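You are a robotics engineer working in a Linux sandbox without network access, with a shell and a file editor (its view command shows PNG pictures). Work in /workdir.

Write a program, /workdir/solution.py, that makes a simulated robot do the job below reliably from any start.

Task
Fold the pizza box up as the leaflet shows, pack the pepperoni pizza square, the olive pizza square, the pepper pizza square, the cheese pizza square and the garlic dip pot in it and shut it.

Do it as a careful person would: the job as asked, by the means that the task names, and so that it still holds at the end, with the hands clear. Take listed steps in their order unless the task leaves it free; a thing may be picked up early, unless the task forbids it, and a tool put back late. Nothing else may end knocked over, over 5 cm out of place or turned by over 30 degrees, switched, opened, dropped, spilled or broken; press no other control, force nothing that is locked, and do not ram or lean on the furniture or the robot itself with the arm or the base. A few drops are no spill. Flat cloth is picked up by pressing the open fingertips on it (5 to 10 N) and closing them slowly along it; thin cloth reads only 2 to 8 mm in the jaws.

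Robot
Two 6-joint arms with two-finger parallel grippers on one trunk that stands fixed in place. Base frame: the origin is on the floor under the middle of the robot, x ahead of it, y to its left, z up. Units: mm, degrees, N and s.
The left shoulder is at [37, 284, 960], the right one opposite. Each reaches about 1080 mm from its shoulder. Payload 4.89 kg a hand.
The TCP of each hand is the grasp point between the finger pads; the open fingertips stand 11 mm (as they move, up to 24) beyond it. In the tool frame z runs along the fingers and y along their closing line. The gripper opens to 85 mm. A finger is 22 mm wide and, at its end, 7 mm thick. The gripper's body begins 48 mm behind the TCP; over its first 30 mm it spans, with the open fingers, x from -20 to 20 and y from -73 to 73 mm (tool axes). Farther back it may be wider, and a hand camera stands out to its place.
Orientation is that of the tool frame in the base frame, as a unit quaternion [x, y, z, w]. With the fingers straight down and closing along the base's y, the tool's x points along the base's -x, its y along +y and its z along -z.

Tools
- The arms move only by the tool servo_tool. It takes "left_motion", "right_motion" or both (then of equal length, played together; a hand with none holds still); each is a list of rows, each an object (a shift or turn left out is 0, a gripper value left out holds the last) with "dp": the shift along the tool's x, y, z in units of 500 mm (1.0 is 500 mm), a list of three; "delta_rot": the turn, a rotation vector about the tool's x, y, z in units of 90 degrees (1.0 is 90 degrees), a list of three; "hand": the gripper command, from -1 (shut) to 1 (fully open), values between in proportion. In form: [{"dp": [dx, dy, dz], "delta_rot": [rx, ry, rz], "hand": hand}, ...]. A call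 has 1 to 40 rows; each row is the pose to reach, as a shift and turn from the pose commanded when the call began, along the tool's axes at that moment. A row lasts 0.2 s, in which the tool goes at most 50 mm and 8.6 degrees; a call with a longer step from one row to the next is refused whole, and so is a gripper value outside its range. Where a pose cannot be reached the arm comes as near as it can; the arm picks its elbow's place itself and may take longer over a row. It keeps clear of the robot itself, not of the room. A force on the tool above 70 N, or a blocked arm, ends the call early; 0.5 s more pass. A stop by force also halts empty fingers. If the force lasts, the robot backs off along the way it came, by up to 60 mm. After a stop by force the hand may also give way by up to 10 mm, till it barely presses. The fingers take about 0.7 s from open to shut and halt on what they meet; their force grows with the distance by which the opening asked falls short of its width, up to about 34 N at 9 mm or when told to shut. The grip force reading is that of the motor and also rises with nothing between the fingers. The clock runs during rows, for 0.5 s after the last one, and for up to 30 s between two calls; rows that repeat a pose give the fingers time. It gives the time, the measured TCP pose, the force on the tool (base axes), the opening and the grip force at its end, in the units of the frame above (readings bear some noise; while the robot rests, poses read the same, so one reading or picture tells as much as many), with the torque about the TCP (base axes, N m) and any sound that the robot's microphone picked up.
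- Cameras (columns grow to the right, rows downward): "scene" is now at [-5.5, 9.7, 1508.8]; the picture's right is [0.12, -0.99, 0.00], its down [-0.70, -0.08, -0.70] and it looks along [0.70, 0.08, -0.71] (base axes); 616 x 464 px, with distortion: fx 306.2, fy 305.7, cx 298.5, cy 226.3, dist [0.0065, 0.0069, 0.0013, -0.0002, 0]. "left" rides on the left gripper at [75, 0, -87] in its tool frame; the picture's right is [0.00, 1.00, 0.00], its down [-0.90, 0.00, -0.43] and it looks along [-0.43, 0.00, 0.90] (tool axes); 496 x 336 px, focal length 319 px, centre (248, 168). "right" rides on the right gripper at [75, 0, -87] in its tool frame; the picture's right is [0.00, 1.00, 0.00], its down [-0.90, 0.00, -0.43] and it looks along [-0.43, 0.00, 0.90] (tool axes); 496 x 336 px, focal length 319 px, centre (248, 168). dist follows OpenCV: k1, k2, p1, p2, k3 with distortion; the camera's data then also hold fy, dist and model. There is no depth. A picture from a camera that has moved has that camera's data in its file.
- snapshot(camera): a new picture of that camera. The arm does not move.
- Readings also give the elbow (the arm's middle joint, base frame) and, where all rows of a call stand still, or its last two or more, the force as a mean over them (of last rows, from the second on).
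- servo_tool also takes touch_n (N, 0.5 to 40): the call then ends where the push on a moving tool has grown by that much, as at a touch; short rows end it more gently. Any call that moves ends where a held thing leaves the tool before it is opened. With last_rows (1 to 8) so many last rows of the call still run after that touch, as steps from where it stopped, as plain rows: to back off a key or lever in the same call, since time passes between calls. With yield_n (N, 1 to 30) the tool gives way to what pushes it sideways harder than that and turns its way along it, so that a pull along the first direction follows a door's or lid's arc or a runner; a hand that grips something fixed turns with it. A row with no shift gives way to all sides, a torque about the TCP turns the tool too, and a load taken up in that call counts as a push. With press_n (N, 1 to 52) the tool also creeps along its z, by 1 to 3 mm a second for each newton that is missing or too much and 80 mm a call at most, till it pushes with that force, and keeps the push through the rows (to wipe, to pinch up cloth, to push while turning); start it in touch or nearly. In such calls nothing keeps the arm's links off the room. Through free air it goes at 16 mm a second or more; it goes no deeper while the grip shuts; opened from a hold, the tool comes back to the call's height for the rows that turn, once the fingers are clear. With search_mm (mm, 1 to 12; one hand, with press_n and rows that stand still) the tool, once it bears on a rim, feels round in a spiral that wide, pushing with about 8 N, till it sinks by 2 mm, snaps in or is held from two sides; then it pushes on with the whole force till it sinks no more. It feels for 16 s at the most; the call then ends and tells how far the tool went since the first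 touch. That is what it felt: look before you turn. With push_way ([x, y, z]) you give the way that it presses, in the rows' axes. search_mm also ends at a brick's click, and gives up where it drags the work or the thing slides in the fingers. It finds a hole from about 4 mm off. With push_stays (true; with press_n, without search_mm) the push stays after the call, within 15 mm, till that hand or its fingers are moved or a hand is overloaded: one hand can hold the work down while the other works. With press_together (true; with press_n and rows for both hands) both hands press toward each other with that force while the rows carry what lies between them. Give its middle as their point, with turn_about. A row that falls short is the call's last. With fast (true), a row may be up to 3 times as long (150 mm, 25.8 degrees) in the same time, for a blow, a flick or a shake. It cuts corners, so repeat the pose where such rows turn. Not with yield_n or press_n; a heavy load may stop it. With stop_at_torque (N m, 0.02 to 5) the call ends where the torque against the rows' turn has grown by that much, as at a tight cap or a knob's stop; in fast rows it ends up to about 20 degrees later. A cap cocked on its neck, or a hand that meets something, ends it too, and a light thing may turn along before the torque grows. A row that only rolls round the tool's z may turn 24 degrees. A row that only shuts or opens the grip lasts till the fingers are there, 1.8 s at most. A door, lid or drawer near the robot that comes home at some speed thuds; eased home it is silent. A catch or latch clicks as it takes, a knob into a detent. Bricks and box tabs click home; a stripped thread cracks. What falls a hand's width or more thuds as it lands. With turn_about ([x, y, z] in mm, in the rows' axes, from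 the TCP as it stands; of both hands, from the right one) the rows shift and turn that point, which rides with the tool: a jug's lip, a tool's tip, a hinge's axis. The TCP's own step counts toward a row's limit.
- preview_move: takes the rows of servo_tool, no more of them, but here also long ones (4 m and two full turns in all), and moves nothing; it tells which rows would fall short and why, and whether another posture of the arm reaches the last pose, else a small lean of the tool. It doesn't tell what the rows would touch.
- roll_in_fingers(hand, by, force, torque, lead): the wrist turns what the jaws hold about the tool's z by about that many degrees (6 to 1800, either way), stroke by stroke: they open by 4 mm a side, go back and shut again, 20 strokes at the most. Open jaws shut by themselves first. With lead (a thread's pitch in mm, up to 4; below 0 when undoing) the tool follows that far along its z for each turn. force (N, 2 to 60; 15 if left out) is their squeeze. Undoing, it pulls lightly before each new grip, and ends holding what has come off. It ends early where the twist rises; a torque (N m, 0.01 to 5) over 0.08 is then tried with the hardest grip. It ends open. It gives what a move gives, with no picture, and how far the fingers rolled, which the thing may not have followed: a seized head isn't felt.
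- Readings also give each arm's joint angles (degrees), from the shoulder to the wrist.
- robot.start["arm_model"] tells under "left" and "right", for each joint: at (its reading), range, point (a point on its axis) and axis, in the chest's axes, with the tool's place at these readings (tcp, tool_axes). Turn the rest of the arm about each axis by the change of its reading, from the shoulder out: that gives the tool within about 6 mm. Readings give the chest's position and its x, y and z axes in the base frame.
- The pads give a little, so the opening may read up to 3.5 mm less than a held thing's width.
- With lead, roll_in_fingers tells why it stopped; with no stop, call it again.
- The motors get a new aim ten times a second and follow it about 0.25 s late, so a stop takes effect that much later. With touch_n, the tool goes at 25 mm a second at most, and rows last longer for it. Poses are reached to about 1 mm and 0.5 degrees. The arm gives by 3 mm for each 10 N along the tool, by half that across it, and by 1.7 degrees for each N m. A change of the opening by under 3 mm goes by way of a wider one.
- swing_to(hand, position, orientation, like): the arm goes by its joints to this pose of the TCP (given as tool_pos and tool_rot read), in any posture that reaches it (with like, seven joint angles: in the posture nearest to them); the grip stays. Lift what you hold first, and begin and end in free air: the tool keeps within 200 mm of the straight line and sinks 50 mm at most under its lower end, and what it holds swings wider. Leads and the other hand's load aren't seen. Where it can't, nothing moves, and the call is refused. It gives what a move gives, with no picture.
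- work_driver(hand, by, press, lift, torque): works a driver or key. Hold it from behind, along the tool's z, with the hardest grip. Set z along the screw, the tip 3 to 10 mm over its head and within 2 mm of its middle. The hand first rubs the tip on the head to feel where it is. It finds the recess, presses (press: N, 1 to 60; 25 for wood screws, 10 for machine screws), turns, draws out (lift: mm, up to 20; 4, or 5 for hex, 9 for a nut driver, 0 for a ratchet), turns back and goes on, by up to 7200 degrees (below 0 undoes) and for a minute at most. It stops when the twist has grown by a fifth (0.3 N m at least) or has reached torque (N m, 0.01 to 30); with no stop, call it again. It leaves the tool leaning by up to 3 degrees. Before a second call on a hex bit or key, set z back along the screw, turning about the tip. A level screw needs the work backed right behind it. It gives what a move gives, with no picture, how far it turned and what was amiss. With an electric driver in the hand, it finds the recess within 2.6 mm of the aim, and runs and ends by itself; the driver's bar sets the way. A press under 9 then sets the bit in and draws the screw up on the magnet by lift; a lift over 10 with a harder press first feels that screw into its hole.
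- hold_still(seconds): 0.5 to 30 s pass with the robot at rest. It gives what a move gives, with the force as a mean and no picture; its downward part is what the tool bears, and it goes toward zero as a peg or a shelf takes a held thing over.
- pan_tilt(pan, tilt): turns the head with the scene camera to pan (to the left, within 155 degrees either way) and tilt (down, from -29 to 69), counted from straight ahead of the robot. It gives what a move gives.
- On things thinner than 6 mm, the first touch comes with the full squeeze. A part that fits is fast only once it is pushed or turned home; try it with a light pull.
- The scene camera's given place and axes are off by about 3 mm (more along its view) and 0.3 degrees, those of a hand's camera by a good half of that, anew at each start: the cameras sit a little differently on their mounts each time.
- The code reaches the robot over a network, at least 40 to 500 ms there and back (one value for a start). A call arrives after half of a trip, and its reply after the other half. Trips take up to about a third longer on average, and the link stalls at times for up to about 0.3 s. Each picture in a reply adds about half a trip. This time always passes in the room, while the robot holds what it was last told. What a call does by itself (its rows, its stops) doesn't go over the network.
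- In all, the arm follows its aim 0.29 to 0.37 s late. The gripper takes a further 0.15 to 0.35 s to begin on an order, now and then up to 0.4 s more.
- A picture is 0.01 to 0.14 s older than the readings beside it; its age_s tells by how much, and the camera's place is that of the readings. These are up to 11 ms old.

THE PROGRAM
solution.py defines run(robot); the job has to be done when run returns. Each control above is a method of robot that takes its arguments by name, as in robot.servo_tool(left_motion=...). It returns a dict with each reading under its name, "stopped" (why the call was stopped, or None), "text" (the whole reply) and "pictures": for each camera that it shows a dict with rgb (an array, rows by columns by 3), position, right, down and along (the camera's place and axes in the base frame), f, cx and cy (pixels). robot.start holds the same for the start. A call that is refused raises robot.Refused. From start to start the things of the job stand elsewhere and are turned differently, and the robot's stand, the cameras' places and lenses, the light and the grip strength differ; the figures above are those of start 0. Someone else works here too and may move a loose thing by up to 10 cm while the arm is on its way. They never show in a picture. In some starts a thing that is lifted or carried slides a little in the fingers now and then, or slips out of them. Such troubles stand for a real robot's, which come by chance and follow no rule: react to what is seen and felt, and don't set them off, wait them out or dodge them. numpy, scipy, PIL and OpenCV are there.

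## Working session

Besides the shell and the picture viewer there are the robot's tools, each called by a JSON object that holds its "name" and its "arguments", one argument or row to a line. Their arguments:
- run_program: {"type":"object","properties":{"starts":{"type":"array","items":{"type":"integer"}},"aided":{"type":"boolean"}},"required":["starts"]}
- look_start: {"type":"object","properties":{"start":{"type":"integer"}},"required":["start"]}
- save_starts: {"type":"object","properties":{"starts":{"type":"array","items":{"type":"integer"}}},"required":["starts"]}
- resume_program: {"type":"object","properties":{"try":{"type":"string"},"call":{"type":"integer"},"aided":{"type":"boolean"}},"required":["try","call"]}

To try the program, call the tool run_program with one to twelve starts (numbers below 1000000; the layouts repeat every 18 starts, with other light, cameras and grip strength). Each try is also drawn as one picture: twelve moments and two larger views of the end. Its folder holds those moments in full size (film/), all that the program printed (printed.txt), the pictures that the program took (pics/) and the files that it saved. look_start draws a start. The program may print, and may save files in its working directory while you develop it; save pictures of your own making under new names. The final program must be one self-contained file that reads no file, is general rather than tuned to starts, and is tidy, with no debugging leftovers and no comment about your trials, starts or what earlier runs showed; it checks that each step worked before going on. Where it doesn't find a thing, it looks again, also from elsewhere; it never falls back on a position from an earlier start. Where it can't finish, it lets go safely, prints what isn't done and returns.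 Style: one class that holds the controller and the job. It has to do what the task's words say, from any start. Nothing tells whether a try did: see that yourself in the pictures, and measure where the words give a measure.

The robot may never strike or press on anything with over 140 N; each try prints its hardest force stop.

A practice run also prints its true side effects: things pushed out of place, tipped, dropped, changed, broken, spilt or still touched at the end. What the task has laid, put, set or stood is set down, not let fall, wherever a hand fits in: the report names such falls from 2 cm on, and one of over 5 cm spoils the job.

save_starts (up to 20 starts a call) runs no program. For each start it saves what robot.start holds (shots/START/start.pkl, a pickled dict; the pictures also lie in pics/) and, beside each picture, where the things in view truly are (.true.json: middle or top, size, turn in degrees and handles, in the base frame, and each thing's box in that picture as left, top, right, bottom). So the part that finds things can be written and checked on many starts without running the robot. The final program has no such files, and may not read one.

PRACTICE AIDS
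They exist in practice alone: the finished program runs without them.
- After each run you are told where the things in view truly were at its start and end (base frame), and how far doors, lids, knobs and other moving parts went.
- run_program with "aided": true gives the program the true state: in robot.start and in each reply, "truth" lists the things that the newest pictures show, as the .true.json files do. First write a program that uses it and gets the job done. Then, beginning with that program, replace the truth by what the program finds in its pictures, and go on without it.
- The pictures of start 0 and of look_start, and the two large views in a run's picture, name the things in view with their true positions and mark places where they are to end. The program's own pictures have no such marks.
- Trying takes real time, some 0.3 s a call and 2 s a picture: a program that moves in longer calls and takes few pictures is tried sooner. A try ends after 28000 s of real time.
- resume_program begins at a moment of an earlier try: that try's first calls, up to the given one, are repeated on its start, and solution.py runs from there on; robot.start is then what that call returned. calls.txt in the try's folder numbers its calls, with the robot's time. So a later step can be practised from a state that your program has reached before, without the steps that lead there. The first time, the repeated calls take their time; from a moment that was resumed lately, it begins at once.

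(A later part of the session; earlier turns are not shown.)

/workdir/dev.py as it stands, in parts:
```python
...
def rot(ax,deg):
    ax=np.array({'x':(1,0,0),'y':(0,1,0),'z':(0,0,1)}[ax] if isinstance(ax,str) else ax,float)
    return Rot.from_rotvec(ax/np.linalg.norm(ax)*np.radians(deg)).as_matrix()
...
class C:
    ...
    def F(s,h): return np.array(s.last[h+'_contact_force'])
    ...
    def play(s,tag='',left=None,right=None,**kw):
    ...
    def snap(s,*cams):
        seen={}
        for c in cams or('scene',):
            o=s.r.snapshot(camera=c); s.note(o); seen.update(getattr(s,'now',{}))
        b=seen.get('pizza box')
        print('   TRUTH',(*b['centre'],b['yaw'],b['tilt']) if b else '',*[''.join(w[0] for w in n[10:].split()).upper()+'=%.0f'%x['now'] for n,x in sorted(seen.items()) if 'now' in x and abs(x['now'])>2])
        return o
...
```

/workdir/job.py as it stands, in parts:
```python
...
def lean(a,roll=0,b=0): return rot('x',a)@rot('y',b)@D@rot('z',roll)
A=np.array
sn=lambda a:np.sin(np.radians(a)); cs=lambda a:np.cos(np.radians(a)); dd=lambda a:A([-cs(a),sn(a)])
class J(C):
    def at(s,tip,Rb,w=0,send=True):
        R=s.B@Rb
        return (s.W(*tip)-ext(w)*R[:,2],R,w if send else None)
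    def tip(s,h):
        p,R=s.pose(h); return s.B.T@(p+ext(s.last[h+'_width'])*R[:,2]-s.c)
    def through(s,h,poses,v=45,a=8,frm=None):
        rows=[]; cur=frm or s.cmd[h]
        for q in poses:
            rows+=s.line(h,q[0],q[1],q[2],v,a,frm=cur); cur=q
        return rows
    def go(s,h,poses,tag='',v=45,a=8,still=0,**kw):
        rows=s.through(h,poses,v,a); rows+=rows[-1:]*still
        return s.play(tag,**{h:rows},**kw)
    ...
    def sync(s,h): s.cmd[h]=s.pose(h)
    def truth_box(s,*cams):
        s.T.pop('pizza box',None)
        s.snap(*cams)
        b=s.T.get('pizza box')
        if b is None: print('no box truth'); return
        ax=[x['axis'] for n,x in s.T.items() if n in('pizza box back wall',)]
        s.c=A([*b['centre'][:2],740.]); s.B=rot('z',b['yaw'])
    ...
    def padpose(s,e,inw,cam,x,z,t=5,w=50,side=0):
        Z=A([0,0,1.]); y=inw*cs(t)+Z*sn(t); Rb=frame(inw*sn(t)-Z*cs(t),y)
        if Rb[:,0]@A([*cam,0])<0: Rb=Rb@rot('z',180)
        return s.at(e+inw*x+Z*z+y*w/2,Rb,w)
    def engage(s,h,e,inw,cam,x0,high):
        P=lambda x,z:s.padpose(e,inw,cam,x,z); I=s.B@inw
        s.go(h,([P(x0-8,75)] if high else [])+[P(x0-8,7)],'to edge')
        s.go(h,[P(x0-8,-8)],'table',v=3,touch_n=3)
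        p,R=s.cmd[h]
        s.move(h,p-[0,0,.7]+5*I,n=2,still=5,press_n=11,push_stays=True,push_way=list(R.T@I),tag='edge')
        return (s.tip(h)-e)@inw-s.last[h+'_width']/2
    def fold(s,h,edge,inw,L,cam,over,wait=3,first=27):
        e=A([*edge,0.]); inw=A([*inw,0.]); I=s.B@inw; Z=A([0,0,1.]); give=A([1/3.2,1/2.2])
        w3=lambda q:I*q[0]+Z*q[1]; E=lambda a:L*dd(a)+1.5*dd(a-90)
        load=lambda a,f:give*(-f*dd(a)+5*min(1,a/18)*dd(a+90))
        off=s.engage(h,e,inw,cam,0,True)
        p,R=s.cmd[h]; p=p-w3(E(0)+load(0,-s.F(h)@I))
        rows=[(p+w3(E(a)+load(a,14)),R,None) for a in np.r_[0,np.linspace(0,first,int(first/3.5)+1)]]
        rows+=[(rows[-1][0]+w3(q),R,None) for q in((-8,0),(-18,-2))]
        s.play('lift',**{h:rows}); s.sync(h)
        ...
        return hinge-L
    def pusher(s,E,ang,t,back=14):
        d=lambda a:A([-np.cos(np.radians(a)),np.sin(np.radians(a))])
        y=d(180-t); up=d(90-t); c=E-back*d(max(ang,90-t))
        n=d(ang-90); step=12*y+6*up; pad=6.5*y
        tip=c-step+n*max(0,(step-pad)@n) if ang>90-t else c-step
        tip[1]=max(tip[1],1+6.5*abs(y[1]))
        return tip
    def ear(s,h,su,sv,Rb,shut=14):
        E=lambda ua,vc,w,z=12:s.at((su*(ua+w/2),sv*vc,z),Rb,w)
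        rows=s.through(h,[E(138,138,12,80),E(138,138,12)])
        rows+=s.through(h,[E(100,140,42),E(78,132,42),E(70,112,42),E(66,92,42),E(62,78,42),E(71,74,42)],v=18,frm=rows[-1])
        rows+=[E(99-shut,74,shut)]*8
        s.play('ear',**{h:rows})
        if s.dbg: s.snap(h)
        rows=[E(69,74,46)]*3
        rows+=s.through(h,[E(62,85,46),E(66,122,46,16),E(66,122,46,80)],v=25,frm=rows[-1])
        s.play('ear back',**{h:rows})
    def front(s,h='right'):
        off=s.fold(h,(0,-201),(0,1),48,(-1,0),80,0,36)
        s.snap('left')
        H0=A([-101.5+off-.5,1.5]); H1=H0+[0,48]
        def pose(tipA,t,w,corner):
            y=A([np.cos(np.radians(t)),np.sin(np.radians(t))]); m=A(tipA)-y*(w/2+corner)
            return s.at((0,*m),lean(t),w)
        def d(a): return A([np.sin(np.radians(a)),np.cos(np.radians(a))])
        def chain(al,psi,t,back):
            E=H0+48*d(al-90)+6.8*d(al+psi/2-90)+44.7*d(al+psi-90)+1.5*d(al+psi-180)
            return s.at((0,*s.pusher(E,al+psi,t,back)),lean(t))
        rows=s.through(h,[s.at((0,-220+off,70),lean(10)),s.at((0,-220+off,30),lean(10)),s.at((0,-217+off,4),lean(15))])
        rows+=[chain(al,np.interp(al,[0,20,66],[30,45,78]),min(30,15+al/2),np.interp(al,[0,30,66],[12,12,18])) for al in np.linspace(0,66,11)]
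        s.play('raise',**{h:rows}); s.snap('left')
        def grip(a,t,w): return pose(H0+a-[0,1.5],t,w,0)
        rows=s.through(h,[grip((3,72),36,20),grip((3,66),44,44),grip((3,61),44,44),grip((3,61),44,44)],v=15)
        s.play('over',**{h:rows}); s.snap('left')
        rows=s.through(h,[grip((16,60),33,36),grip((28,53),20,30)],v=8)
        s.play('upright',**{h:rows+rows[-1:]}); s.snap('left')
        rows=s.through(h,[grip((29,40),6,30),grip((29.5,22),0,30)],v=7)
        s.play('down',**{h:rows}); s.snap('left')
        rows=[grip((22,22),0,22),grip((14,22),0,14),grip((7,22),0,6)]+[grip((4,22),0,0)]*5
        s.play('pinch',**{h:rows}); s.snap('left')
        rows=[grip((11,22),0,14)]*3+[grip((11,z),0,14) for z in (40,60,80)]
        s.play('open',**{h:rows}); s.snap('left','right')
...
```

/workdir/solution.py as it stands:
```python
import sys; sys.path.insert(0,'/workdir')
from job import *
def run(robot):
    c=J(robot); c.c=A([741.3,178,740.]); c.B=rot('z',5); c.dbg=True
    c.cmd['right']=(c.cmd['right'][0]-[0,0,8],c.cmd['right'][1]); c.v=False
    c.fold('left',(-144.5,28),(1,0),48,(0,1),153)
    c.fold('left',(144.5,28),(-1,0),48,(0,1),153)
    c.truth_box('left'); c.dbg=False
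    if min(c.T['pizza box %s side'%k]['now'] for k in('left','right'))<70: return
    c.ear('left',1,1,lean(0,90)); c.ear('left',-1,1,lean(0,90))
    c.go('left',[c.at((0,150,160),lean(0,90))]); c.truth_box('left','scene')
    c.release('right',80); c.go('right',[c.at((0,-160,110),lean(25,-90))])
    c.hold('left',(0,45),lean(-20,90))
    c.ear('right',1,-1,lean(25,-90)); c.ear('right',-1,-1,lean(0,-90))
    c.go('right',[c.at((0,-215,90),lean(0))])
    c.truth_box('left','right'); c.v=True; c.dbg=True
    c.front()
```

```bash
cd /workdir
python - <<'E'
s=open('job.py').read()
old=s[s.index("    def fold("):s.index("    def pusher(")]
new='''    def fold(s,h,edge,inw,L,cam,over,wait=3,first=38):
        e=A([*edge,0.]); inw=A([*inw,0.]); I=s.B@inw; Z=A([0,0,1.]); give=A([1/3.2,1/2.2])
        w3=lambda q:I*q[0]+Z*q[1]; E=lambda a:L*dd(a)+1.5*dd(a-90)
        load=lambda a,f:give*(-f*dd(a)+5*min(1,a/18)*dd(a+90))
        off=0
        for k in range(4):
            off=s.engage(h,e,inw,cam,off,k==0)
            p,R=s.cmd[h]; p=p-w3(E(0)+load(0,-s.F(h)@I))
            s.play('lift',**{h:[(p+w3(E(a)+load(a,16+k)),R,None) for a in np.r_[0,0,np.linspace(0,first,int(first/3.8)+1)]]})
            f=s.F(h)@w3(dd(first)); print(f'   off {off:.1f} f {f:.1f}')
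            if s.dbg: s.snap(h)
            s.play('off',**{h:[(s.cmd[h][0]+w3(q),R,None) for q in((-10,2),(-L*(1-cs(first))-18,-4))]}); s.sync(h)
            if f>3: break
        if not over: return off
        o2=s.engage(h,e,inw,cam,off,False)
        a0=.6*(first-13); b0=E(a0)[1]+.9
        c=lambda a:E(a)-b0*dd(max(a,85))
        hinge=o2-c(a0)[0]
        path=lambda a:c(a)+load(a,np.interp(a,[15,40,70],[9,5,0]))
        p,R=s.cmd[h]; p=p-w3(c(a0)+give*[-s.F(h)@I,0])
        s.play('fold',**{h:[(p+w3(path(a)),R,None) for a in np.r_[np.linspace(a0,50,7),np.linspace(50,over,int((over-50)/10)+2)[1:]]]})
        q=s.padpose(e,inw,cam,hinge+c(over)[0],1.5+c(over)[1])[0]; er=s.pose(h)[0]-q; print(f'   hinge {hinge-L:.1f} er',s.B.T@er,s.B.T@s.F(h))
        p=s.cmd[h][0]-er*1.15
        s.play('set',**{h:[(p,R,None)]*int(wait*5)})
        if s.dbg: s.snap(h)
        p=s.cmd[h][0]-w3(path(over))
        rows=[(p+w3(path(a)),R,None) for a in np.linspace(over,over*.55,5)[1:]]
        rows+=[(rows[-1][0]+w3(q),R,None) for q in((-8,10),(-12,50))]
        s.play('back',**{h:rows}); s.sync(h)
        return hinge-L
'''
s=s.replace(old,new)
old=s[s.index("    def front("):s.index("        rows=s.through(h,[grip((29,40)")]
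new='''    def front(s,h='right'):
        off=s.fold(h,(0,-201),(0,1),48,(-1,0),0,0,62)
        H0=A([-101.5+off+1,1.5])
        def pose(tipA,t,w,corner):
            y=A([cs(t),sn(t)]); m=A(tipA)-y*(w/2+corner)
            return s.at((0,*m),lean(t),w)
        def chain(al,psi,t,back):
            E=H0+48*dd(al)+6.8*dd(al+psi/6)+44.7*dd(al+psi)+1.5*dd(al+psi-90)
            return s.pusher(E,al+psi,t,back)
        q=chain(0,32,40,22)
        rows=s.through(h,[s.at((0,*(q+[-8,0]+k*dd(50))),lean(40)) for k in(60,0)])
        for al in np.linspace(0,88,14):
            t=np.interp(al,[30,88],[40,28]); rows.append(s.at((0,*chain(al,np.interp(al,[0,15,70,88],[36,44,52,60]),t,22)),lean(t)))
        s.play('raise',**{h:rows}); s.snap('left')
        def grip(a,t,w): return pose(H0+a-[0,1.5],t,w,0)
        rows=s.through(h,[grip((22,68),28,20),grip((24,66),28,40),grip((25,64),28,40),grip((26,60),28,40)],v=15)
        s.play('over',**{h:rows}); s.snap('left')
        rows=s.through(h,[grip((28,53),20,30)],v=5)
        s.play('upright',**{h:rows+rows[-1:]}); s.snap('left')
'''
s=s.replace(old,new).replace("E(138,138,12,80),E(138,138,12)]","E(146,134,12,80),E(146,134,12)]").replace("E(100,140,42),E(78,132,42)","E(100,137,42),E(78,130,42)")
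open('job.py','w').write(s)
s=open('solution.py').read().replace('153','148')
open('solution.py','w').write(s)
E
```

```text
(no output)
```

{"name": "resume_program", "arguments": {
  "try": "013_start7",
  "call": 3,
  "aided": true
}}

```text
start 7: the program ran to its end; ended at 186 s after 77 calls; force stops 0; side effects: pizza box is still touched; picture: runs/022_start7/film.png
truly, at the start (base frame, mm): pizza box middle [740.0, 178.0, 741.0], turned 5.0 degrees; pepperoni pizza square middle [740.0, -124.0, 754.0], turned -89.0 degrees; pizza box inside top [739.0, 180.0, 743.0], turned 5.0 degrees; olive pizza square middle [738.0, -212.0, 754.0], turned -94.0 degrees; pepper pizza square middle [840.0, -127.0, 754.0], turned -96.0 degrees; cheese pizza square middle [837.0, -215.0, 754.0], turned -90.0 degrees; garlic dip pot middle [936.0, -174.0, 754.0], turned -92.0 degrees; pizza box left side middle [619.0, 168.0, 741.0], turned to 0.0 degrees (shut 90.0, open 0.0); pizza box left back ear middle [609.0, 293.0, 741.0], turned to 0.0 degrees (shut 90.0, open 0.0); pizza box left front ear middle [630.0, 41.0, 741.0], turned to -0.0 degrees (shut 90.0, open 0.0); pizza box back wall middle [729.0, 303.0, 741.0], turned to -0.0 degrees (shut 90.0, open 0.0); pizza box front wall middle [750.0, 53.0, 741.0], turned to -0.0 degrees (shut 90.0, open 0.0); pizza box wall top middle [752.0, 25.0, 741.0], turned to 0.0 degrees (shut 90.0, open 0.0); pizza box left lid wing middle [608.0, 417.0, 741.0], turned to 0.0 degrees (shut 90.0, open 0.0); pizza box inner wall middle [755.0, -1.0, 741.0], turned to 0.0 degrees (shut 90.0, open 0.0); pizza box lid middle [719.0, 423.0, 741.0], turned to 0.0 degrees (shut 90.0, open 0.0)
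truly, at the end (base frame, mm): pizza box middle [740.0, 184.0, 741.0], turned 6.0 degrees; pepperoni pizza square middle [740.0, -124.0, 754.0], turned -89.0 degrees; pizza box inside top [740.0, 186.0, 743.0], turned 6.0 degrees; pepper pizza square middle [840.0, -127.0, 754.0], turned -96.0 degrees; garlic dip pot middle [936.0, -174.0, 754.0], turned -92.0 degrees; pizza box inner wall middle [754.0, 41.0, 781.0], turned to 84.3 degrees (shut 90.0, open 0.0); pizza box back wall middle [727.0, 309.0, 741.0], turned to 0.2 degrees (shut 90.0, open 0.0); pizza box left back ear middle [658.0, 275.0, 768.0], turned to 90.0 degrees (shut 90.0, open 0.0); pizza box right back ear middle [806.0, 289.0, 772.0], turned to 91.4 degrees (shut 90.0, open 0.0); pizza box front wall middle [752.0, 60.0, 749.0], turned to 17.6 degrees (shut 90.0, open 0.0); pizza box left front ear middle [680.0, 80.0, 769.0], turned to 90.7 degrees (shut 90.0, open 0.0); pizza box left side middle [641.0, 174.0, 765.0], turned to 83.5 degrees (shut 90.0, open 0.0); pizza box right side middle [842.0, 195.0, 765.0], turned to 74.9 degrees (shut 90.0, open 0.0); pizza box right front ear middle [861.0, 69.0, 763.0], turned to -12.4 degrees (shut 90.0, open 0.0); pizza box lid middle [715.0, 429.0, 742.0], turned to -0.1 degrees (shut 90.0, open 0.0); pizza box right lid wing middle [825.0, 444.0, 742.0], turned to 0.0 degrees (shut 90.0, open 0.0)
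truly, parts that move: pizza box left side turns from 90 (shut) to 0 (open) degrees: 0 at the start, 0 to 145.2 on the way, 83.5 at the end; pizza box left back ear turns from 90 (shut) to 0 (open) degrees: 0 at the start, -25.1 to 163.2 on the way, 90 at the end; pizza box left front ear turns from 90 (shut) to 0 (open) degrees: -0 at the start, -25.2 to 164 on the way, 90.7 at the end; pizza box back wall turns from 90 (shut) to 0 (open) degrees: -0 at the start, -0 to 0.2 on the way, 0.2 at the end; pizza box front wall turns from 90 (shut) to 0 (open) degrees: -0 at the start, -0.1 to 54.2 on the way, 17.6 at the end; pizza box wall top turns from 90 (shut) to 0 (open) degrees: 0 at the start, 0 to 23.9 on the way, 10.3 at the end; pizza box left lid wing turns from 90 (shut) to 0 (open) degrees: 0 at the start, 0 to 0 on the way, 0 at the end; pizza box inner wall turns from 90 (shut) to 0 (open) degrees: 0 at the start, 0 to 143 on the way, 84.3 at the end
   off 0.2 f -0.0
   TRUTH (743.0, 178.0, 741.0, 4.0, 0) LS=4
   off 2.9 f 12.5
   TRUTH (744.0, 178.0, 741.0, 4.0, 0) LS=39
   hinge 3.6 er [-0.3 -1.1 -0.3] [-13.1  -0.3   8.2]
   TRUTH (744.0, 178.0, 741.0, 4.0, 0) LBE=-25 LFE=-25 LS=145
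   off -0.3 f -0.5
   TRUTH (741.0, 178.0, 741.0, 5.0, 0) LFE=-10 LS=84
   off 1.0 f 9.7
   TRUTH (739.0, 178.0, 741.0, 5.0, 0) LFE=-10 LS=84 RS=39
   hinge 3.4 er [0.9 1.2 2.5] [11.4 -1.1  5.9]
   TRUTH (739.0, 178.0, 741.0, 5.0, 0) LFE=-10 LS=84 RBE=-24 RFE=-24 RS=145
   TRUTH (739.0, 178.0, 741.0, 5.0, 0) LFE=-10 LS=84 RBE=-9 RFE=-9 RS=84
   TRUTH (739.0, 178.0, 741.0, 5.0, 0) LBE=90 LFE=-10 LS=83 RBE=91 RFE=-9 RS=83
   TRUTH (739.0, 178.0, 741.0, 5.0, 0) LBE=90 LFE=91 LS=84 RBE=91 RS=83
150 to edge r at[   1.1 -184.2   29.1] e[ 1.1  1.7 -0.7] F[-1.  -0.3  0.3] w50 oF[-0.1 -0.9 26.2] 
152 table r at[  -0.1 -185.8   23.6] e[-0.1  0.1  8.8] F[ 1.8 -0.2  1.6] w50 oF[-0.8 -1.5 25.5] TOUCH
154 edge r at[  -0.6 -177.4   22.9] e[-0.2  3.3  0.5] F[ -0.4 -10.1   3. ] w52 oF[-0.7  1.4 25.8] 
160 lift r at[   0.  -152.3   65.1] e[ 0.5 -1.1  5.4] F[-0.7 -8.6  7.9] w52 oF[-0.2  3.1 24.1] 
   off -0.6 f 11.0
   TRUTH (739.0, 180.0, 741.0, 5.0, 0) IW=38 LBE=90 LFE=91 LS=84 RBE=91 RFE=-6 RS=83 WT=22
163 off r at[  -1.7 -191.6   57. ] e[-1.2  3.   1.3] F[-0.8  0.5  0.1] w50 oF[-0.4  1.8 24.8] 
168 raise r at[   1.4 -104.1   86.7] e[1.4 1.3 2.2] F[-0.7 -1.9  2.5] w0 oF[ 0.9 11.1 24.2] 
   TRUTH (740.0, 186.0, 741.0, 6.0, 0) FW=54 IW=73 LBE=90 LFE=91 LS=84 RBE=91 RFE=-17 RS=76 WT=24
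170 over r at[   1.7 -103.8   72.9] e[ 1.7 -0.6  2.6] F[-1.3 -0.4  2.8] w40 oF[-0.3 11.  25.5] 
   TRUTH (740.0, 185.0, 741.0, 6.0, 0) FW=24 IW=107 LBE=90 LFE=91 LS=84 RBE=91 RFE=-13 RS=75 WT=23
173 upright r at[  3.2 -95.   70.9] e[3.2 0.2 1. ] F[-0.5 -2.5  2.9] w30 oF[-0.8  9.7 25.3] 
   TRUTH (740.0, 185.0, 741.0, 6.0, 0) FW=33 IW=113 LBE=90 LFE=93 LS=84 RBE=91 RFE=-14 RS=75 WT=21
176 down r at[  0.3 -85.6  47.1] e[0.3 1.1 1.7] F[1.5 0.3 3.3] w30 oF[-1.4  8.7 25.7] 
   TRUTH (740.0, 185.0, 741.0, 6.0, 0) FW=24 IW=141 LBE=90 LFE=91 LS=84 RBE=91 RFE=-13 RS=75 WT=20
180 pinch r at[  0.8 -95.8  46.9] e[0.8 1.3 0.9] F[ 0.8 -0.8  1. ] w0 oF[-1.5  7.4 24.8] 
   TRUTH (740.0, 185.0, 741.0, 6.0, 0) FW=18 IW=143 LBE=90 LFE=91 LS=84 RBE=91 RFE=-13 RS=75 WT=17
184 open r at[ -1.8 -98.2 103.2] e[-1.8 -1.1 -1. ] F[ 0.8 -1.1 -0.6] w14 oF[-0.6  7.8 25.4] 
   TRUTH (740.0, 184.0, 741.0, 6.0, 0) FW=18 IW=84 LBE=90 LFE=91 LS=84 RBE=91 RFE=-12 RS=75 WT=10
```

```bash
cd /workdir && d=$(ls -d runs/* | tail -1); head -n 22 $d/printed.txt | cut -c1-210
```

```text
   off 0.2 f -0.0
   TRUTH (743.0, 178.0, 741.0, 4.0, 0) LS=4
   off 2.9 f 12.5
   TRUTH (744.0, 178.0, 741.0, 4.0, 0) LS=39
   hinge 3.6 er [-0.3 -1.1 -0.3] [-13.1  -0.3   8.2]
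   TRUTH (744.0, 178.0, 741.0, 4.0, 0) LBE=-25 LFE=-25 LS=145
   off -0.3 f -0.5
   TRUTH (741.0, 178.0, 741.0, 5.0, 0) LFE=-10 LS=84
   off 1.0 f 9.7
   TRUTH (739.0, 178.0, 741.0, 5.0, 0) LFE=-10 LS=84 RS=39
   hinge 3.4 er [0.9 1.2 2.5] [11.4 -1.1  5.9]
   TRUTH (739.0, 178.0, 741.0, 5.0, 0) LFE=-10 LS=84 RBE=-24 RFE=-24 RS=145
   TRUTH (739.0, 178.0, 741.0, 5.0, 0) LFE=-10 LS=84 RBE=-9 RFE=-9 RS=84
   TRUTH (739.0, 178.0, 741.0, 5.0, 0) LBE=90 LFE=-10 LS=83 RBE=91 RFE=-9 RS=83
   TRUTH (739.0, 178.0, 741.0, 5.0, 0) LBE=90 LFE=91 LS=84 RBE=91 RS=83
150 to edge r at[   1.1 -184.2   29.1] e[ 1.1  1.7 -0.7] F[-1.  -0.3  0.3] w50 oF[-0.1 -0.9 26.2] 
152 table r at[  -0.1 -185.8   23.6] e[-0.1  0.1  8.8] F[ 1.8 -0.2  1.6] w50 oF[-0.8 -1.5 25.5] TOUCH
154 edge r at[  -0.6 -177.4   22.9] e[-0.2  3.3  0.5] F[ -0.4 -10.1   3. ] w52 oF[-0.7  1.4 25.8] 
160 lift r at[   0.  -152.3   65.1] e[ 0.5 -1.1  5.4] F[-0.7 -8.6  7.9] w52 oF[-0.2  3.1 24.1] 
   off -0.6 f 11.0
   TRUTH (739.0, 180.0, 741.0, 5.0, 0) IW=38 LBE=90 LFE=91 LS=84 RBE=91 RFE=-6 RS=83 WT=22
163 off r at[  -1.7 -191.6   57. ] e[-1.2  3.   1.3] F[-0.8  0.5  0.1] w50 oF[-0.4  1.8 24.8] 
```

```bash
cd /workdir; sed -n 38,58p runs/022_start7/calls.txt | tr '\n' ';'; echo; sed -n '/def ear/,/def front/p' job.py; cat dev.py | sed -n '/def play/,/def move/p'
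```

```text
38 88.1 s servo_tool;39 92.2 s servo_tool;40 92.8 s snapshot;41 95.3 s servo_tool;42 95.9 s snapshot;43 101.8 s servo_tool;44 104.8 s servo_tool;45 111.0 s servo_tool;46 114.0 s servo_tool;47 115.7 s servo_tool;48 116.1 s snapshot;49 116.9 s snapshot;50 119.0 s servo_tool;51 120.8 s servo_tool;52 123.1 s servo_tool;53 125.1 s servo_tool;54 127.6 s servo_tool;55 130.4 s servo_tool;56 133.7 s servo_tool;57 140.0 s servo_tool;58 142.9 s servo_tool;
    def ear(s,h,su,sv,Rb,shut=14):
        E=lambda ua,vc,w,z=12:s.at((su*(ua+w/2),sv*vc,z),Rb,w)
        rows=s.through(h,[E(146,134,12,80),E(146,134,12)])
        rows+=s.through(h,[E(100,137,42),E(78,130,42),E(70,112,42),E(66,92,42),E(62,78,42),E(71,74,42)],v=18,frm=rows[-1])
        rows+=[E(99-shut,74,shut)]*8
        s.play('ear',**{h:rows})
        if s.dbg: s.snap(h)
        rows=[E(69,74,46)]*3
        rows+=s.through(h,[E(62,85,46),E(66,122,46,16),E(66,122,46,80)],v=25,frm=rows[-1])
        s.play('ear back',**{h:rows})
    def front(s,h='right'):
    def play(s,tag='',left=None,right=None,**kw):
        P={h:list(x) for h,x in(('left',left),('right',right)) if x}
        for h,x in P.items(): P[h]=s.line(h,*x[0],v=48,a=8.4)+x[1:]
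        n=max(len(x) for x in P.values())
        for x in P.values(): x+=[x[-1]]*(n-len(x))
        for k in range(0,n,40):
            A={}
            for h,x in P.items():
                p0,R0=s.cmd[h]; rows=[]
                for p,R,w in x[k:k+40]:
                    row=dict(dp=list(R0.T@(p-p0)/500),delta_rot=list(Rot.from_matrix(R0.T@R).as_rotvec()/(np.pi/2)))
                    if w is not None: row['hand']=g(w)
                    rows.append(row)
                A[h+'_motion']=rows
            s.last=s.r.servo_tool(**A,**kw)
            for h,x in P.items():
                tgt=x[k:k+40][-1]
                s.cmd[h]=tgt[:2]
                if s.last['stopped'] or 'press_n' in kw:
                    p,R=s.pose(h); f=R.T@s.F(h)
                    s.cmd[h]=(p-R@(f*[.15,.15,.3]),tgt[1] if np.linalg.norm(Rot.from_matrix(R.T@tgt[1]).as_rotvec())<.03 else R)
                elif np.linalg.norm(s.F(h))<2 and not kw:
                    e=s.pose(h)[0]-tgt[0]; s.cmd[h]=(tgt[0]+e*(1 if np.linalg.norm(e)>3 else .5),tgt[1])
                if s.v:
                    o='left' if h=='right' else 'right'; B=getattr(s,'B',np.eye(3)); cc=getattr(s,'c',np.zeros(3))
                    st=s.last['stopped'] or ''
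                    print(f"{s.last['time']:.0f} {tag} {h[0]} at{B.T@(s.pose(h)[0]-cc)} e{B.T@(s.pose(h)[0]-tgt[0])} F{B.T@s.F(h)} w{s.last[h+'_width']:.0f}"+(f" oF{B.T@s.F(o)}" if len(P)==1 else ''),'TOUCH' if 'as was asked' in st else st,*[l for l in s.last['text'].split('\n') if any(k in l.lower() for k in('sound','hear','click','short','thud'))])
            if s.last['stopped'] and 'held thing left' in s.last['stopped']:
                import re
                i=k+int(re.search(r'row (\d+)',s.last['stopped']).group(1)); rest={}
                for h,x in P.items():
                    s.cmd[h]=s.pose(h); q=x[min(i,n-1)]; rest[h]=s.line(h,*q)+x[i+1:]
                return s.play(tag+'+',**rest,**kw)
            if s.last['stopped']: break
        return s.last
    def move(s,h,p,R=None,w=None,v=40,a=7,n=None,tag='',still=0,**kw):
```

```bash
cd /workdir
cat > solution.py <<'E'
import sys; sys.path.insert(0,'/workdir')
from job import *
def run(robot):
    c=J(robot); c.c=A([739,178,740.]); c.B=rot('z',5); h='right'; Rb=lean(25,-90); su,sv=1,-1
    E=lambda ua,vc,w,z=12:c.at((su*(ua+w/2),sv*vc,z),Rb,w)
    for q in (E(146,134,12,80),E(146,134,12),E(120,135,28),E(100,137,42),E(78,130,42),E(70,112,42)):
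        c.go(h,[q],v=25); print(c.tip(h),[l for l in c.last['text'].split('\n')][:1]); c.snap(h)
E
```

```text
(no output)
```

{"name": "resume_program", "arguments": {
  "try": "022_start7",
  "call": 56,
  "aided": true
}}

```text
start 7: the program ran to its end; ended at 149 s after 12 calls; force stops 0; side effects: pizza box is still touched; pizza box right front ear is still touched; picture: runs/023_start7/film.png
truly, at the start (base frame, mm): pizza box middle [740.0, 178.0, 741.0], turned 5.0 degrees; pepperoni pizza square middle [740.0, -124.0, 754.0], turned -89.0 degrees; pizza box inside top [739.0, 180.0, 743.0], turned 5.0 degrees; olive pizza square middle [738.0, -212.0, 754.0], turned -94.0 degrees; pepper pizza square middle [840.0, -127.0, 754.0], turned -96.0 degrees; cheese pizza square middle [837.0, -215.0, 754.0], turned -90.0 degrees; garlic dip pot middle [936.0, -174.0, 754.0], turned -92.0 degrees; pizza box left side middle [619.0, 168.0, 741.0], turned to 0.0 degrees (shut 90.0, open 0.0); pizza box left back ear middle [609.0, 293.0, 741.0], turned to 0.0 degrees (shut 90.0, open 0.0); pizza box left front ear middle [630.0, 41.0, 741.0], turned to -0.0 degrees (shut 90.0, open 0.0); pizza box back wall middle [729.0, 303.0, 741.0], turned to -0.0 degrees (shut 90.0, open 0.0); pizza box front wall middle [750.0, 53.0, 741.0], turned to -0.0 degrees (shut 90.0, open 0.0); pizza box wall top middle [752.0, 25.0, 741.0], turned to 0.0 degrees (shut 90.0, open 0.0); pizza box left lid wing middle [608.0, 417.0, 741.0], turned to 0.0 degrees (shut 90.0, open 0.0); pizza box inner wall middle [755.0, -1.0, 741.0], turned to 0.0 degrees (shut 90.0, open 0.0); pizza box lid middle [719.0, 423.0, 741.0], turned to 0.0 degrees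 (shut 90.0, open 0.0)
truly, at the end (base frame, mm): pizza box middle [739.0, 178.0, 741.0], turned 5.0 degrees; pepperoni pizza square middle [740.0, -124.0, 754.0], turned -89.0 degrees; pizza box inside top [739.0, 180.0, 743.0], turned 5.0 degrees; pepper pizza square middle [840.0, -127.0, 754.0], turned -96.0 degrees; cheese pizza square middle [837.0, -215.0, 754.0], turned -90.0 degrees; garlic dip pot middle [936.0, -174.0, 754.0], turned -92.0 degrees; pizza box right front ear middle [817.0, 85.0, 768.0], turned to 87.3 degrees (shut 90.0, open 0.0); pizza box back wall middle [727.0, 303.0, 741.0], turned to 0.1 degrees (shut 90.0, open 0.0); pizza box right back ear middle [801.0, 282.0, 767.0], turned to 91.4 degrees (shut 90.0, open 0.0); pizza box left back ear middle [658.0, 269.0, 768.0], turned to 90.0 degrees (shut 90.0, open 0.0); pizza box front wall middle [751.0, 53.0, 742.0], turned to 0.0 degrees (shut 90.0, open 0.0); pizza box wall top middle [753.0, 26.0, 742.0], turned to -0.0 degrees (shut 90.0, open 0.0); pizza box right side middle [837.0, 187.0, 766.0], turned to 85.6 degrees (shut 90.0, open 0.0); pizza box inner wall middle [756.0, -1.0, 742.0], turned to -0.0 degrees (shut 90.0, open 0.0); pizza box left side middle [640.0, 169.0, 765.0], turned to 83.3 degrees (shut 90.0, open 0.0); pizza box lid middle [716.0, 423.0, 742.0], turned to -0.1 degrees (shut 90.0, open 0.0)
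truly, parts that move: pizza box left side turns from 90 (shut) to 0 (open) degrees: 0 at the start, 0 to 145.2 on the way, 83.3 at the end; pizza box left back ear turns from 90 (shut) to 0 (open) degrees: 0 at the start, -25.1 to 163.2 on the way, 90 at the end; pizza box left front ear turns from 90 (shut) to 0 (open) degrees: -0 at the start, -25.2 to -0 on the way, -10.3 at the end; pizza box back wall turns from 90 (shut) to 0 (open) degrees: -0 at the start, -0 to 0.1 on the way, 0.1 at the end; pizza box front wall turns from 90 (shut) to 0 (open) degrees: -0 at the start, -0 to -0 on the way, 0 at the end; pizza box wall top turns from 90 (shut) to 0 (open) degrees: 0 at the start, 0 to 0 on the way, -0 at the end; pizza box left lid wing turns from 90 (shut) to 0 (open) degrees: 0 at the start, 0 to 0 on the way, 0 at the end; pizza box inner wall turns from 90 (shut) to 0 (open) degrees: 0 at the start, 0 to 0 on the way, -0 at the end
135  r at[ 145.2 -144.6  100.1] e[-6.8 -0.4 -1.9] F[ 0.2 -0.  -0.8] w12 oF[-1.9 -3.3 25.2]  right hand out of reach, approached as far as the arm can: row 3 (row 3: joint 3 at its end (1 is at the shoulder); short by 6.0 mm and 0.0 degrees)
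[ 145.4 -134.4   78.1] ['time: 135.4']
   TRUTH (739.0, 178.0, 741.0, 5.0, 0) LBE=90 LS=83 RBE=91 RFE=-6 RS=83
138  r at[ 151.6 -144.7   34.2] e[-0.4 -0.4  0.2] F[1.8 0.  0.1] w12 oF[-0.2 -3.8 26.1] 
[ 151.7 -134.4   12.3] ['time: 138.0']
   TRUTH (739.0, 178.0, 741.0, 5.0, 0) LBE=90 LS=83 RBE=91 RFE=-6 RS=83
141  r at[ 135.4 -144.    34.3] e[1.4 0.9 0.9] F[ 0.5 -0.1  0.2] w28 oF[-0.1 -3.8 25.8] 
[ 135.5 -134.1   13. ] ['time: 140.6']
   TRUTH (739.0, 178.0, 741.0, 5.0, 0) LBE=90 LS=83 RBE=91 RFE=-4 RS=83
143  r at[ 122.8 -146.1   32.1] e[1.8 0.3 0.1] F[ 1.5 -0.5 -0.1] w42 oF[-0.4 -3.7 25.3] 
[ 122.8 -136.7   12.1] ['time: 143.1']
   TRUTH (739.0, 178.0, 741.0, 5.0, 0) LBE=90 LS=83 RBE=91 RFE=18 RS=85
146  r at[  99.6 -141.    31.8] e[ 0.6 -1.7 -0.2] F[0.5 0.1 1.3] w42 oF[-1.5 -3.7 25.3] 
[  99.6 -131.6   11.8] ['time: 146.0']
   TRUTH (739.0, 178.0, 741.0, 5.0, 0) LBE=90 LS=83 RBE=91 RFE=50 RS=86
148  r at[  91.1 -120.5   31.3] e[ 0.1  0.8 -0.7] F[ 0.4 -1.3  0.1] w42 oF[-0.  -2.7 25.5] 
[  91.1 -111.1   11.4] ['time: 148.3']
   TRUTH (739.0, 178.0, 741.0, 5.0, 0) LBE=90 LS=83 RBE=91 RFE=87 RS=86
```

```bash
cd /workdir && sed -i 's/E(146,134,12,80),E(146,134,12)\]/E(138,138,6,66),E(142,134,8)]/' job.py && cat > solution.py <<'E'
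import sys; sys.path.insert(0,'/workdir')
from job import *
def run(robot):
    c=J(robot); c.c=A([739,178,740.]); c.B=rot('z',5); c.v=False
    c.ear('right',1,-1,lean(28,-90)); c.ear('right',-1,-1,lean(0,-90))
    c.go('right',[c.at((0,-215,90),lean(0))])
    c.truth_box('left','right'); c.v=True
    c.front()
E
```

```text
(no output)
```

{"name": "resume_program", "arguments": {
  "try": "022_start7",
  "call": 56,
  "aided": true
}}

```text
start 7: the program ran to its end; ended at 197 s after 26 calls; force stops 0; side effects: pizza box is still touched; picture: runs/024_start7/film.png
truly, at the start (base frame, mm): pizza box middle [740.0, 178.0, 741.0], turned 5.0 degrees; pepperoni pizza square middle [740.0, -124.0, 754.0], turned -89.0 degrees; pizza box inside top [739.0, 180.0, 743.0], turned 5.0 degrees; olive pizza square middle [738.0, -212.0, 754.0], turned -94.0 degrees; pepper pizza square middle [840.0, -127.0, 754.0], turned -96.0 degrees; cheese pizza square middle [837.0, -215.0, 754.0], turned -90.0 degrees; garlic dip pot middle [936.0, -174.0, 754.0], turned -92.0 degrees; pizza box left side middle [619.0, 168.0, 741.0], turned to 0.0 degrees (shut 90.0, open 0.0); pizza box left back ear middle [609.0, 293.0, 741.0], turned to 0.0 degrees (shut 90.0, open 0.0); pizza box left front ear middle [630.0, 41.0, 741.0], turned to -0.0 degrees (shut 90.0, open 0.0); pizza box back wall middle [729.0, 303.0, 741.0], turned to -0.0 degrees (shut 90.0, open 0.0); pizza box front wall middle [750.0, 53.0, 741.0], turned to -0.0 degrees (shut 90.0, open 0.0); pizza box wall top middle [752.0, 25.0, 741.0], turned to 0.0 degrees (shut 90.0, open 0.0); pizza box left lid wing middle [608.0, 417.0, 741.0], turned to 0.0 degrees (shut 90.0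, open 0.0); pizza box inner wall middle [755.0, -1.0, 741.0], turned to 0.0 degrees (shut 90.0, open 0.0); pizza box lid middle [719.0, 423.0, 741.0], turned to 0.0 degrees (shut 90.0, open 0.0)
truly, at the end (base frame, mm): pizza box middle [740.0, 186.0, 741.0], turned 6.0 degrees; pepperoni pizza square middle [740.0, -124.0, 754.0], turned -89.0 degrees; pizza box inside top [740.0, 188.0, 743.0], turned 6.0 degrees; pepper pizza square middle [840.0, -127.0, 754.0], turned -96.0 degrees; garlic dip pot middle [936.0, -174.0, 754.0], turned -92.0 degrees; pizza box inner wall middle [751.0, 74.0, 798.0], turned to 68.9 degrees (shut 90.0, open 0.0); pizza box wall top middle [753.0, 54.0, 782.0], turned to 27.5 degrees (shut 90.0, open 0.0); pizza box front wall middle [752.0, 70.0, 760.0], turned to 51.2 degrees (shut 90.0, open 0.0); pizza box back wall middle [727.0, 311.0, 742.0], turned to 0.2 degrees (shut 90.0, open 0.0); pizza box right back ear middle [802.0, 290.0, 768.0], turned to 91.2 degrees (shut 90.0, open 0.0); pizza box left back ear middle [659.0, 277.0, 768.0], turned to 89.8 degrees (shut 90.0, open 0.0); pizza box right side middle [838.0, 196.0, 766.0], turned to 84.1 degrees (shut 90.0, open 0.0); pizza box left side middle [642.0, 176.0, 766.0], turned to 84.9 degrees (shut 90.0, open 0.0); pizza box lid middle [715.0, 431.0, 742.0], turned to -0.2 degrees (shut 90.0, open 0.0); pizza box right lid wing middle [825.0, 445.0, 742.0], turned to 0.0 degrees (shut 90.0, open 0.0); pizza box left lid wing middle [605.0, 423.0, 742.0], turned to 0.0 degrees (shut 90.0, open 0.0)
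truly, parts that move: pizza box left side turns from 90 (shut) to 0 (open) degrees: 0 at the start, 0 to 89 on the way, 84.9 at the end; pizza box left back ear turns from 90 (shut) to 0 (open) degrees: 0 at the start, 0 to 90 on the way, 89.8 at the end; pizza box left front ear turns from 90 (shut) to 0 (open) degrees: -0 at the start, -0 to 163.6 on the way, 90 at the end; pizza box back wall turns from 90 (shut) to 0 (open) degrees: -0 at the start, -0 to 0.3 on the way, 0.2 at the end; pizza box front wall turns from 90 (shut) to 0 (open) degrees: -0 at the start, -0.1 to 90.8 on the way, 51.2 at the end; pizza box wall top turns from 90 (shut) to 0 (open) degrees: 0 at the start, 0 to 48.3 on the way, 27.5 at the end; pizza box left lid wing turns from 90 (shut) to 0 (open) degrees: 0 at the start, 0 to 0 on the way, 0 at the end; pizza box inner wall turns from 90 (shut) to 0 (open) degrees: 0 at the start, 0 to 111.7 on the way, 68.9 at the end
   TRUTH (739.0, 178.0, 741.0, 5.0, 0) LBE=90 LFE=90 LS=84 RBE=91 RS=83
158 to edge r at[  -0.6 -187.7   31.3] e[-0.6 -1.8  1.5] F[ 1.3 -0.2 -0.8] w50 oF[-0.2 -3.1 25. ] 
160 table r at[   1.3 -185.7   23.2] e[1.3 0.2 8.4] F[0.2 0.3 1.2] w50 oF[-0.3 -2.5 25.1] TOUCH
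162 edge r at[   1.3 -176.2   22.8] e[0.1 4.6 0.7] F[ -0.9 -11.7   1.5] w51 oF[ 0.1  0.8 26.2] 
167 lift r at[   1.8 -151.3   64.9] e[ 0.3 -1.1  4.8] F[ -0.2 -10.5   8.3] w52 oF[-0.   5.2 24.2] 
   off 0.5 f 12.3
169 off r at[   1.6 -191.7   54.9] e[ 0.1  2.  -1.2] F[-0.4 -0.3  0.4] w50 oF[-0.5  5.1 25.8] 
174 raise r at[  -0.3 -105.    87.5] e[-0.3 -0.7  3. ] F[-1.5 -1.7  3.1] w0 oF[-0.3  9.8 24.3] 
   TRUTH (740.0, 191.0, 741.0, 6.0, 0) FW=51 IW=71 LBE=90 LFE=90 RBE=91 RFE=90 RS=83 WT=24
177 over r at[   0.  -102.9   77.1] e[ 0.  -0.8  6.8] F[-1.4 -3.2  9.3] w42 oF[-0.8  9.3 24.5] 
   TRUTH (740.0, 191.0, 741.0, 6.0, 0) FW=69 IW=68 LBE=90 LFE=90 RBE=91 RFE=90 RS=83 WT=23
179 upright r at[ -0.4 -93.6  75.9] e[-0.4  0.4  6. ] F[ 1.6 -1.   9.6] w33 oF[-0.8  9.  26.1] 
   TRUTH (740.0, 191.0, 741.0, 6.0, 0) FW=82 IW=68 LBE=90 LFE=90 RBE=91 RFE=90 RS=83 WT=23
182 down r at[ -0.3 -83.9  66.1] e[-0.3  1.6 20.7] F[-11.1  -5.9  36.6] w38 oF[ 1.1  8.8 25.2] 
   TRUTH (740.0, 191.0, 741.0, 6.0, 0) FW=91 IW=100 LBE=90 LFE=92 RBE=91 RFE=92 RS=84 WT=32
186 pinch r at[  0.3 -88.8  57.5] e[ 0.3  7.2 11.5] F[-2.2 12.2 17.6] w33 oF[ 1.1  3.2 24. ] 
   TRUTH (740.0, 188.0, 741.0, 6.0, 0) FW=89 IW=112 LBE=90 LFE=89 RBE=91 RFE=89 RS=87 WT=48
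194 open r at[ -2.4 -91.6  74.5] e[ -2.4   4.3 -29.7] F[-4.1 -1.   8.2] w14 oF[-0.3 -0.7 24.9] stopped in row 6 (right hand): the held thing left the tool; the commanded pose is now the measured one
196 open+ r at[  2.2 -95.9 100.4] e[ 2.2  0.1 -3.8] F[0.3 0.7 0.4] w14 oF[-0.9 -0.9 25.4] 
   TRUTH (740.0, 186.0, 741.0, 6.0, 0) FW=51 IW=69 LBE=90 LFE=90 RBE=91 RFE=90 RS=84 WT=28
```

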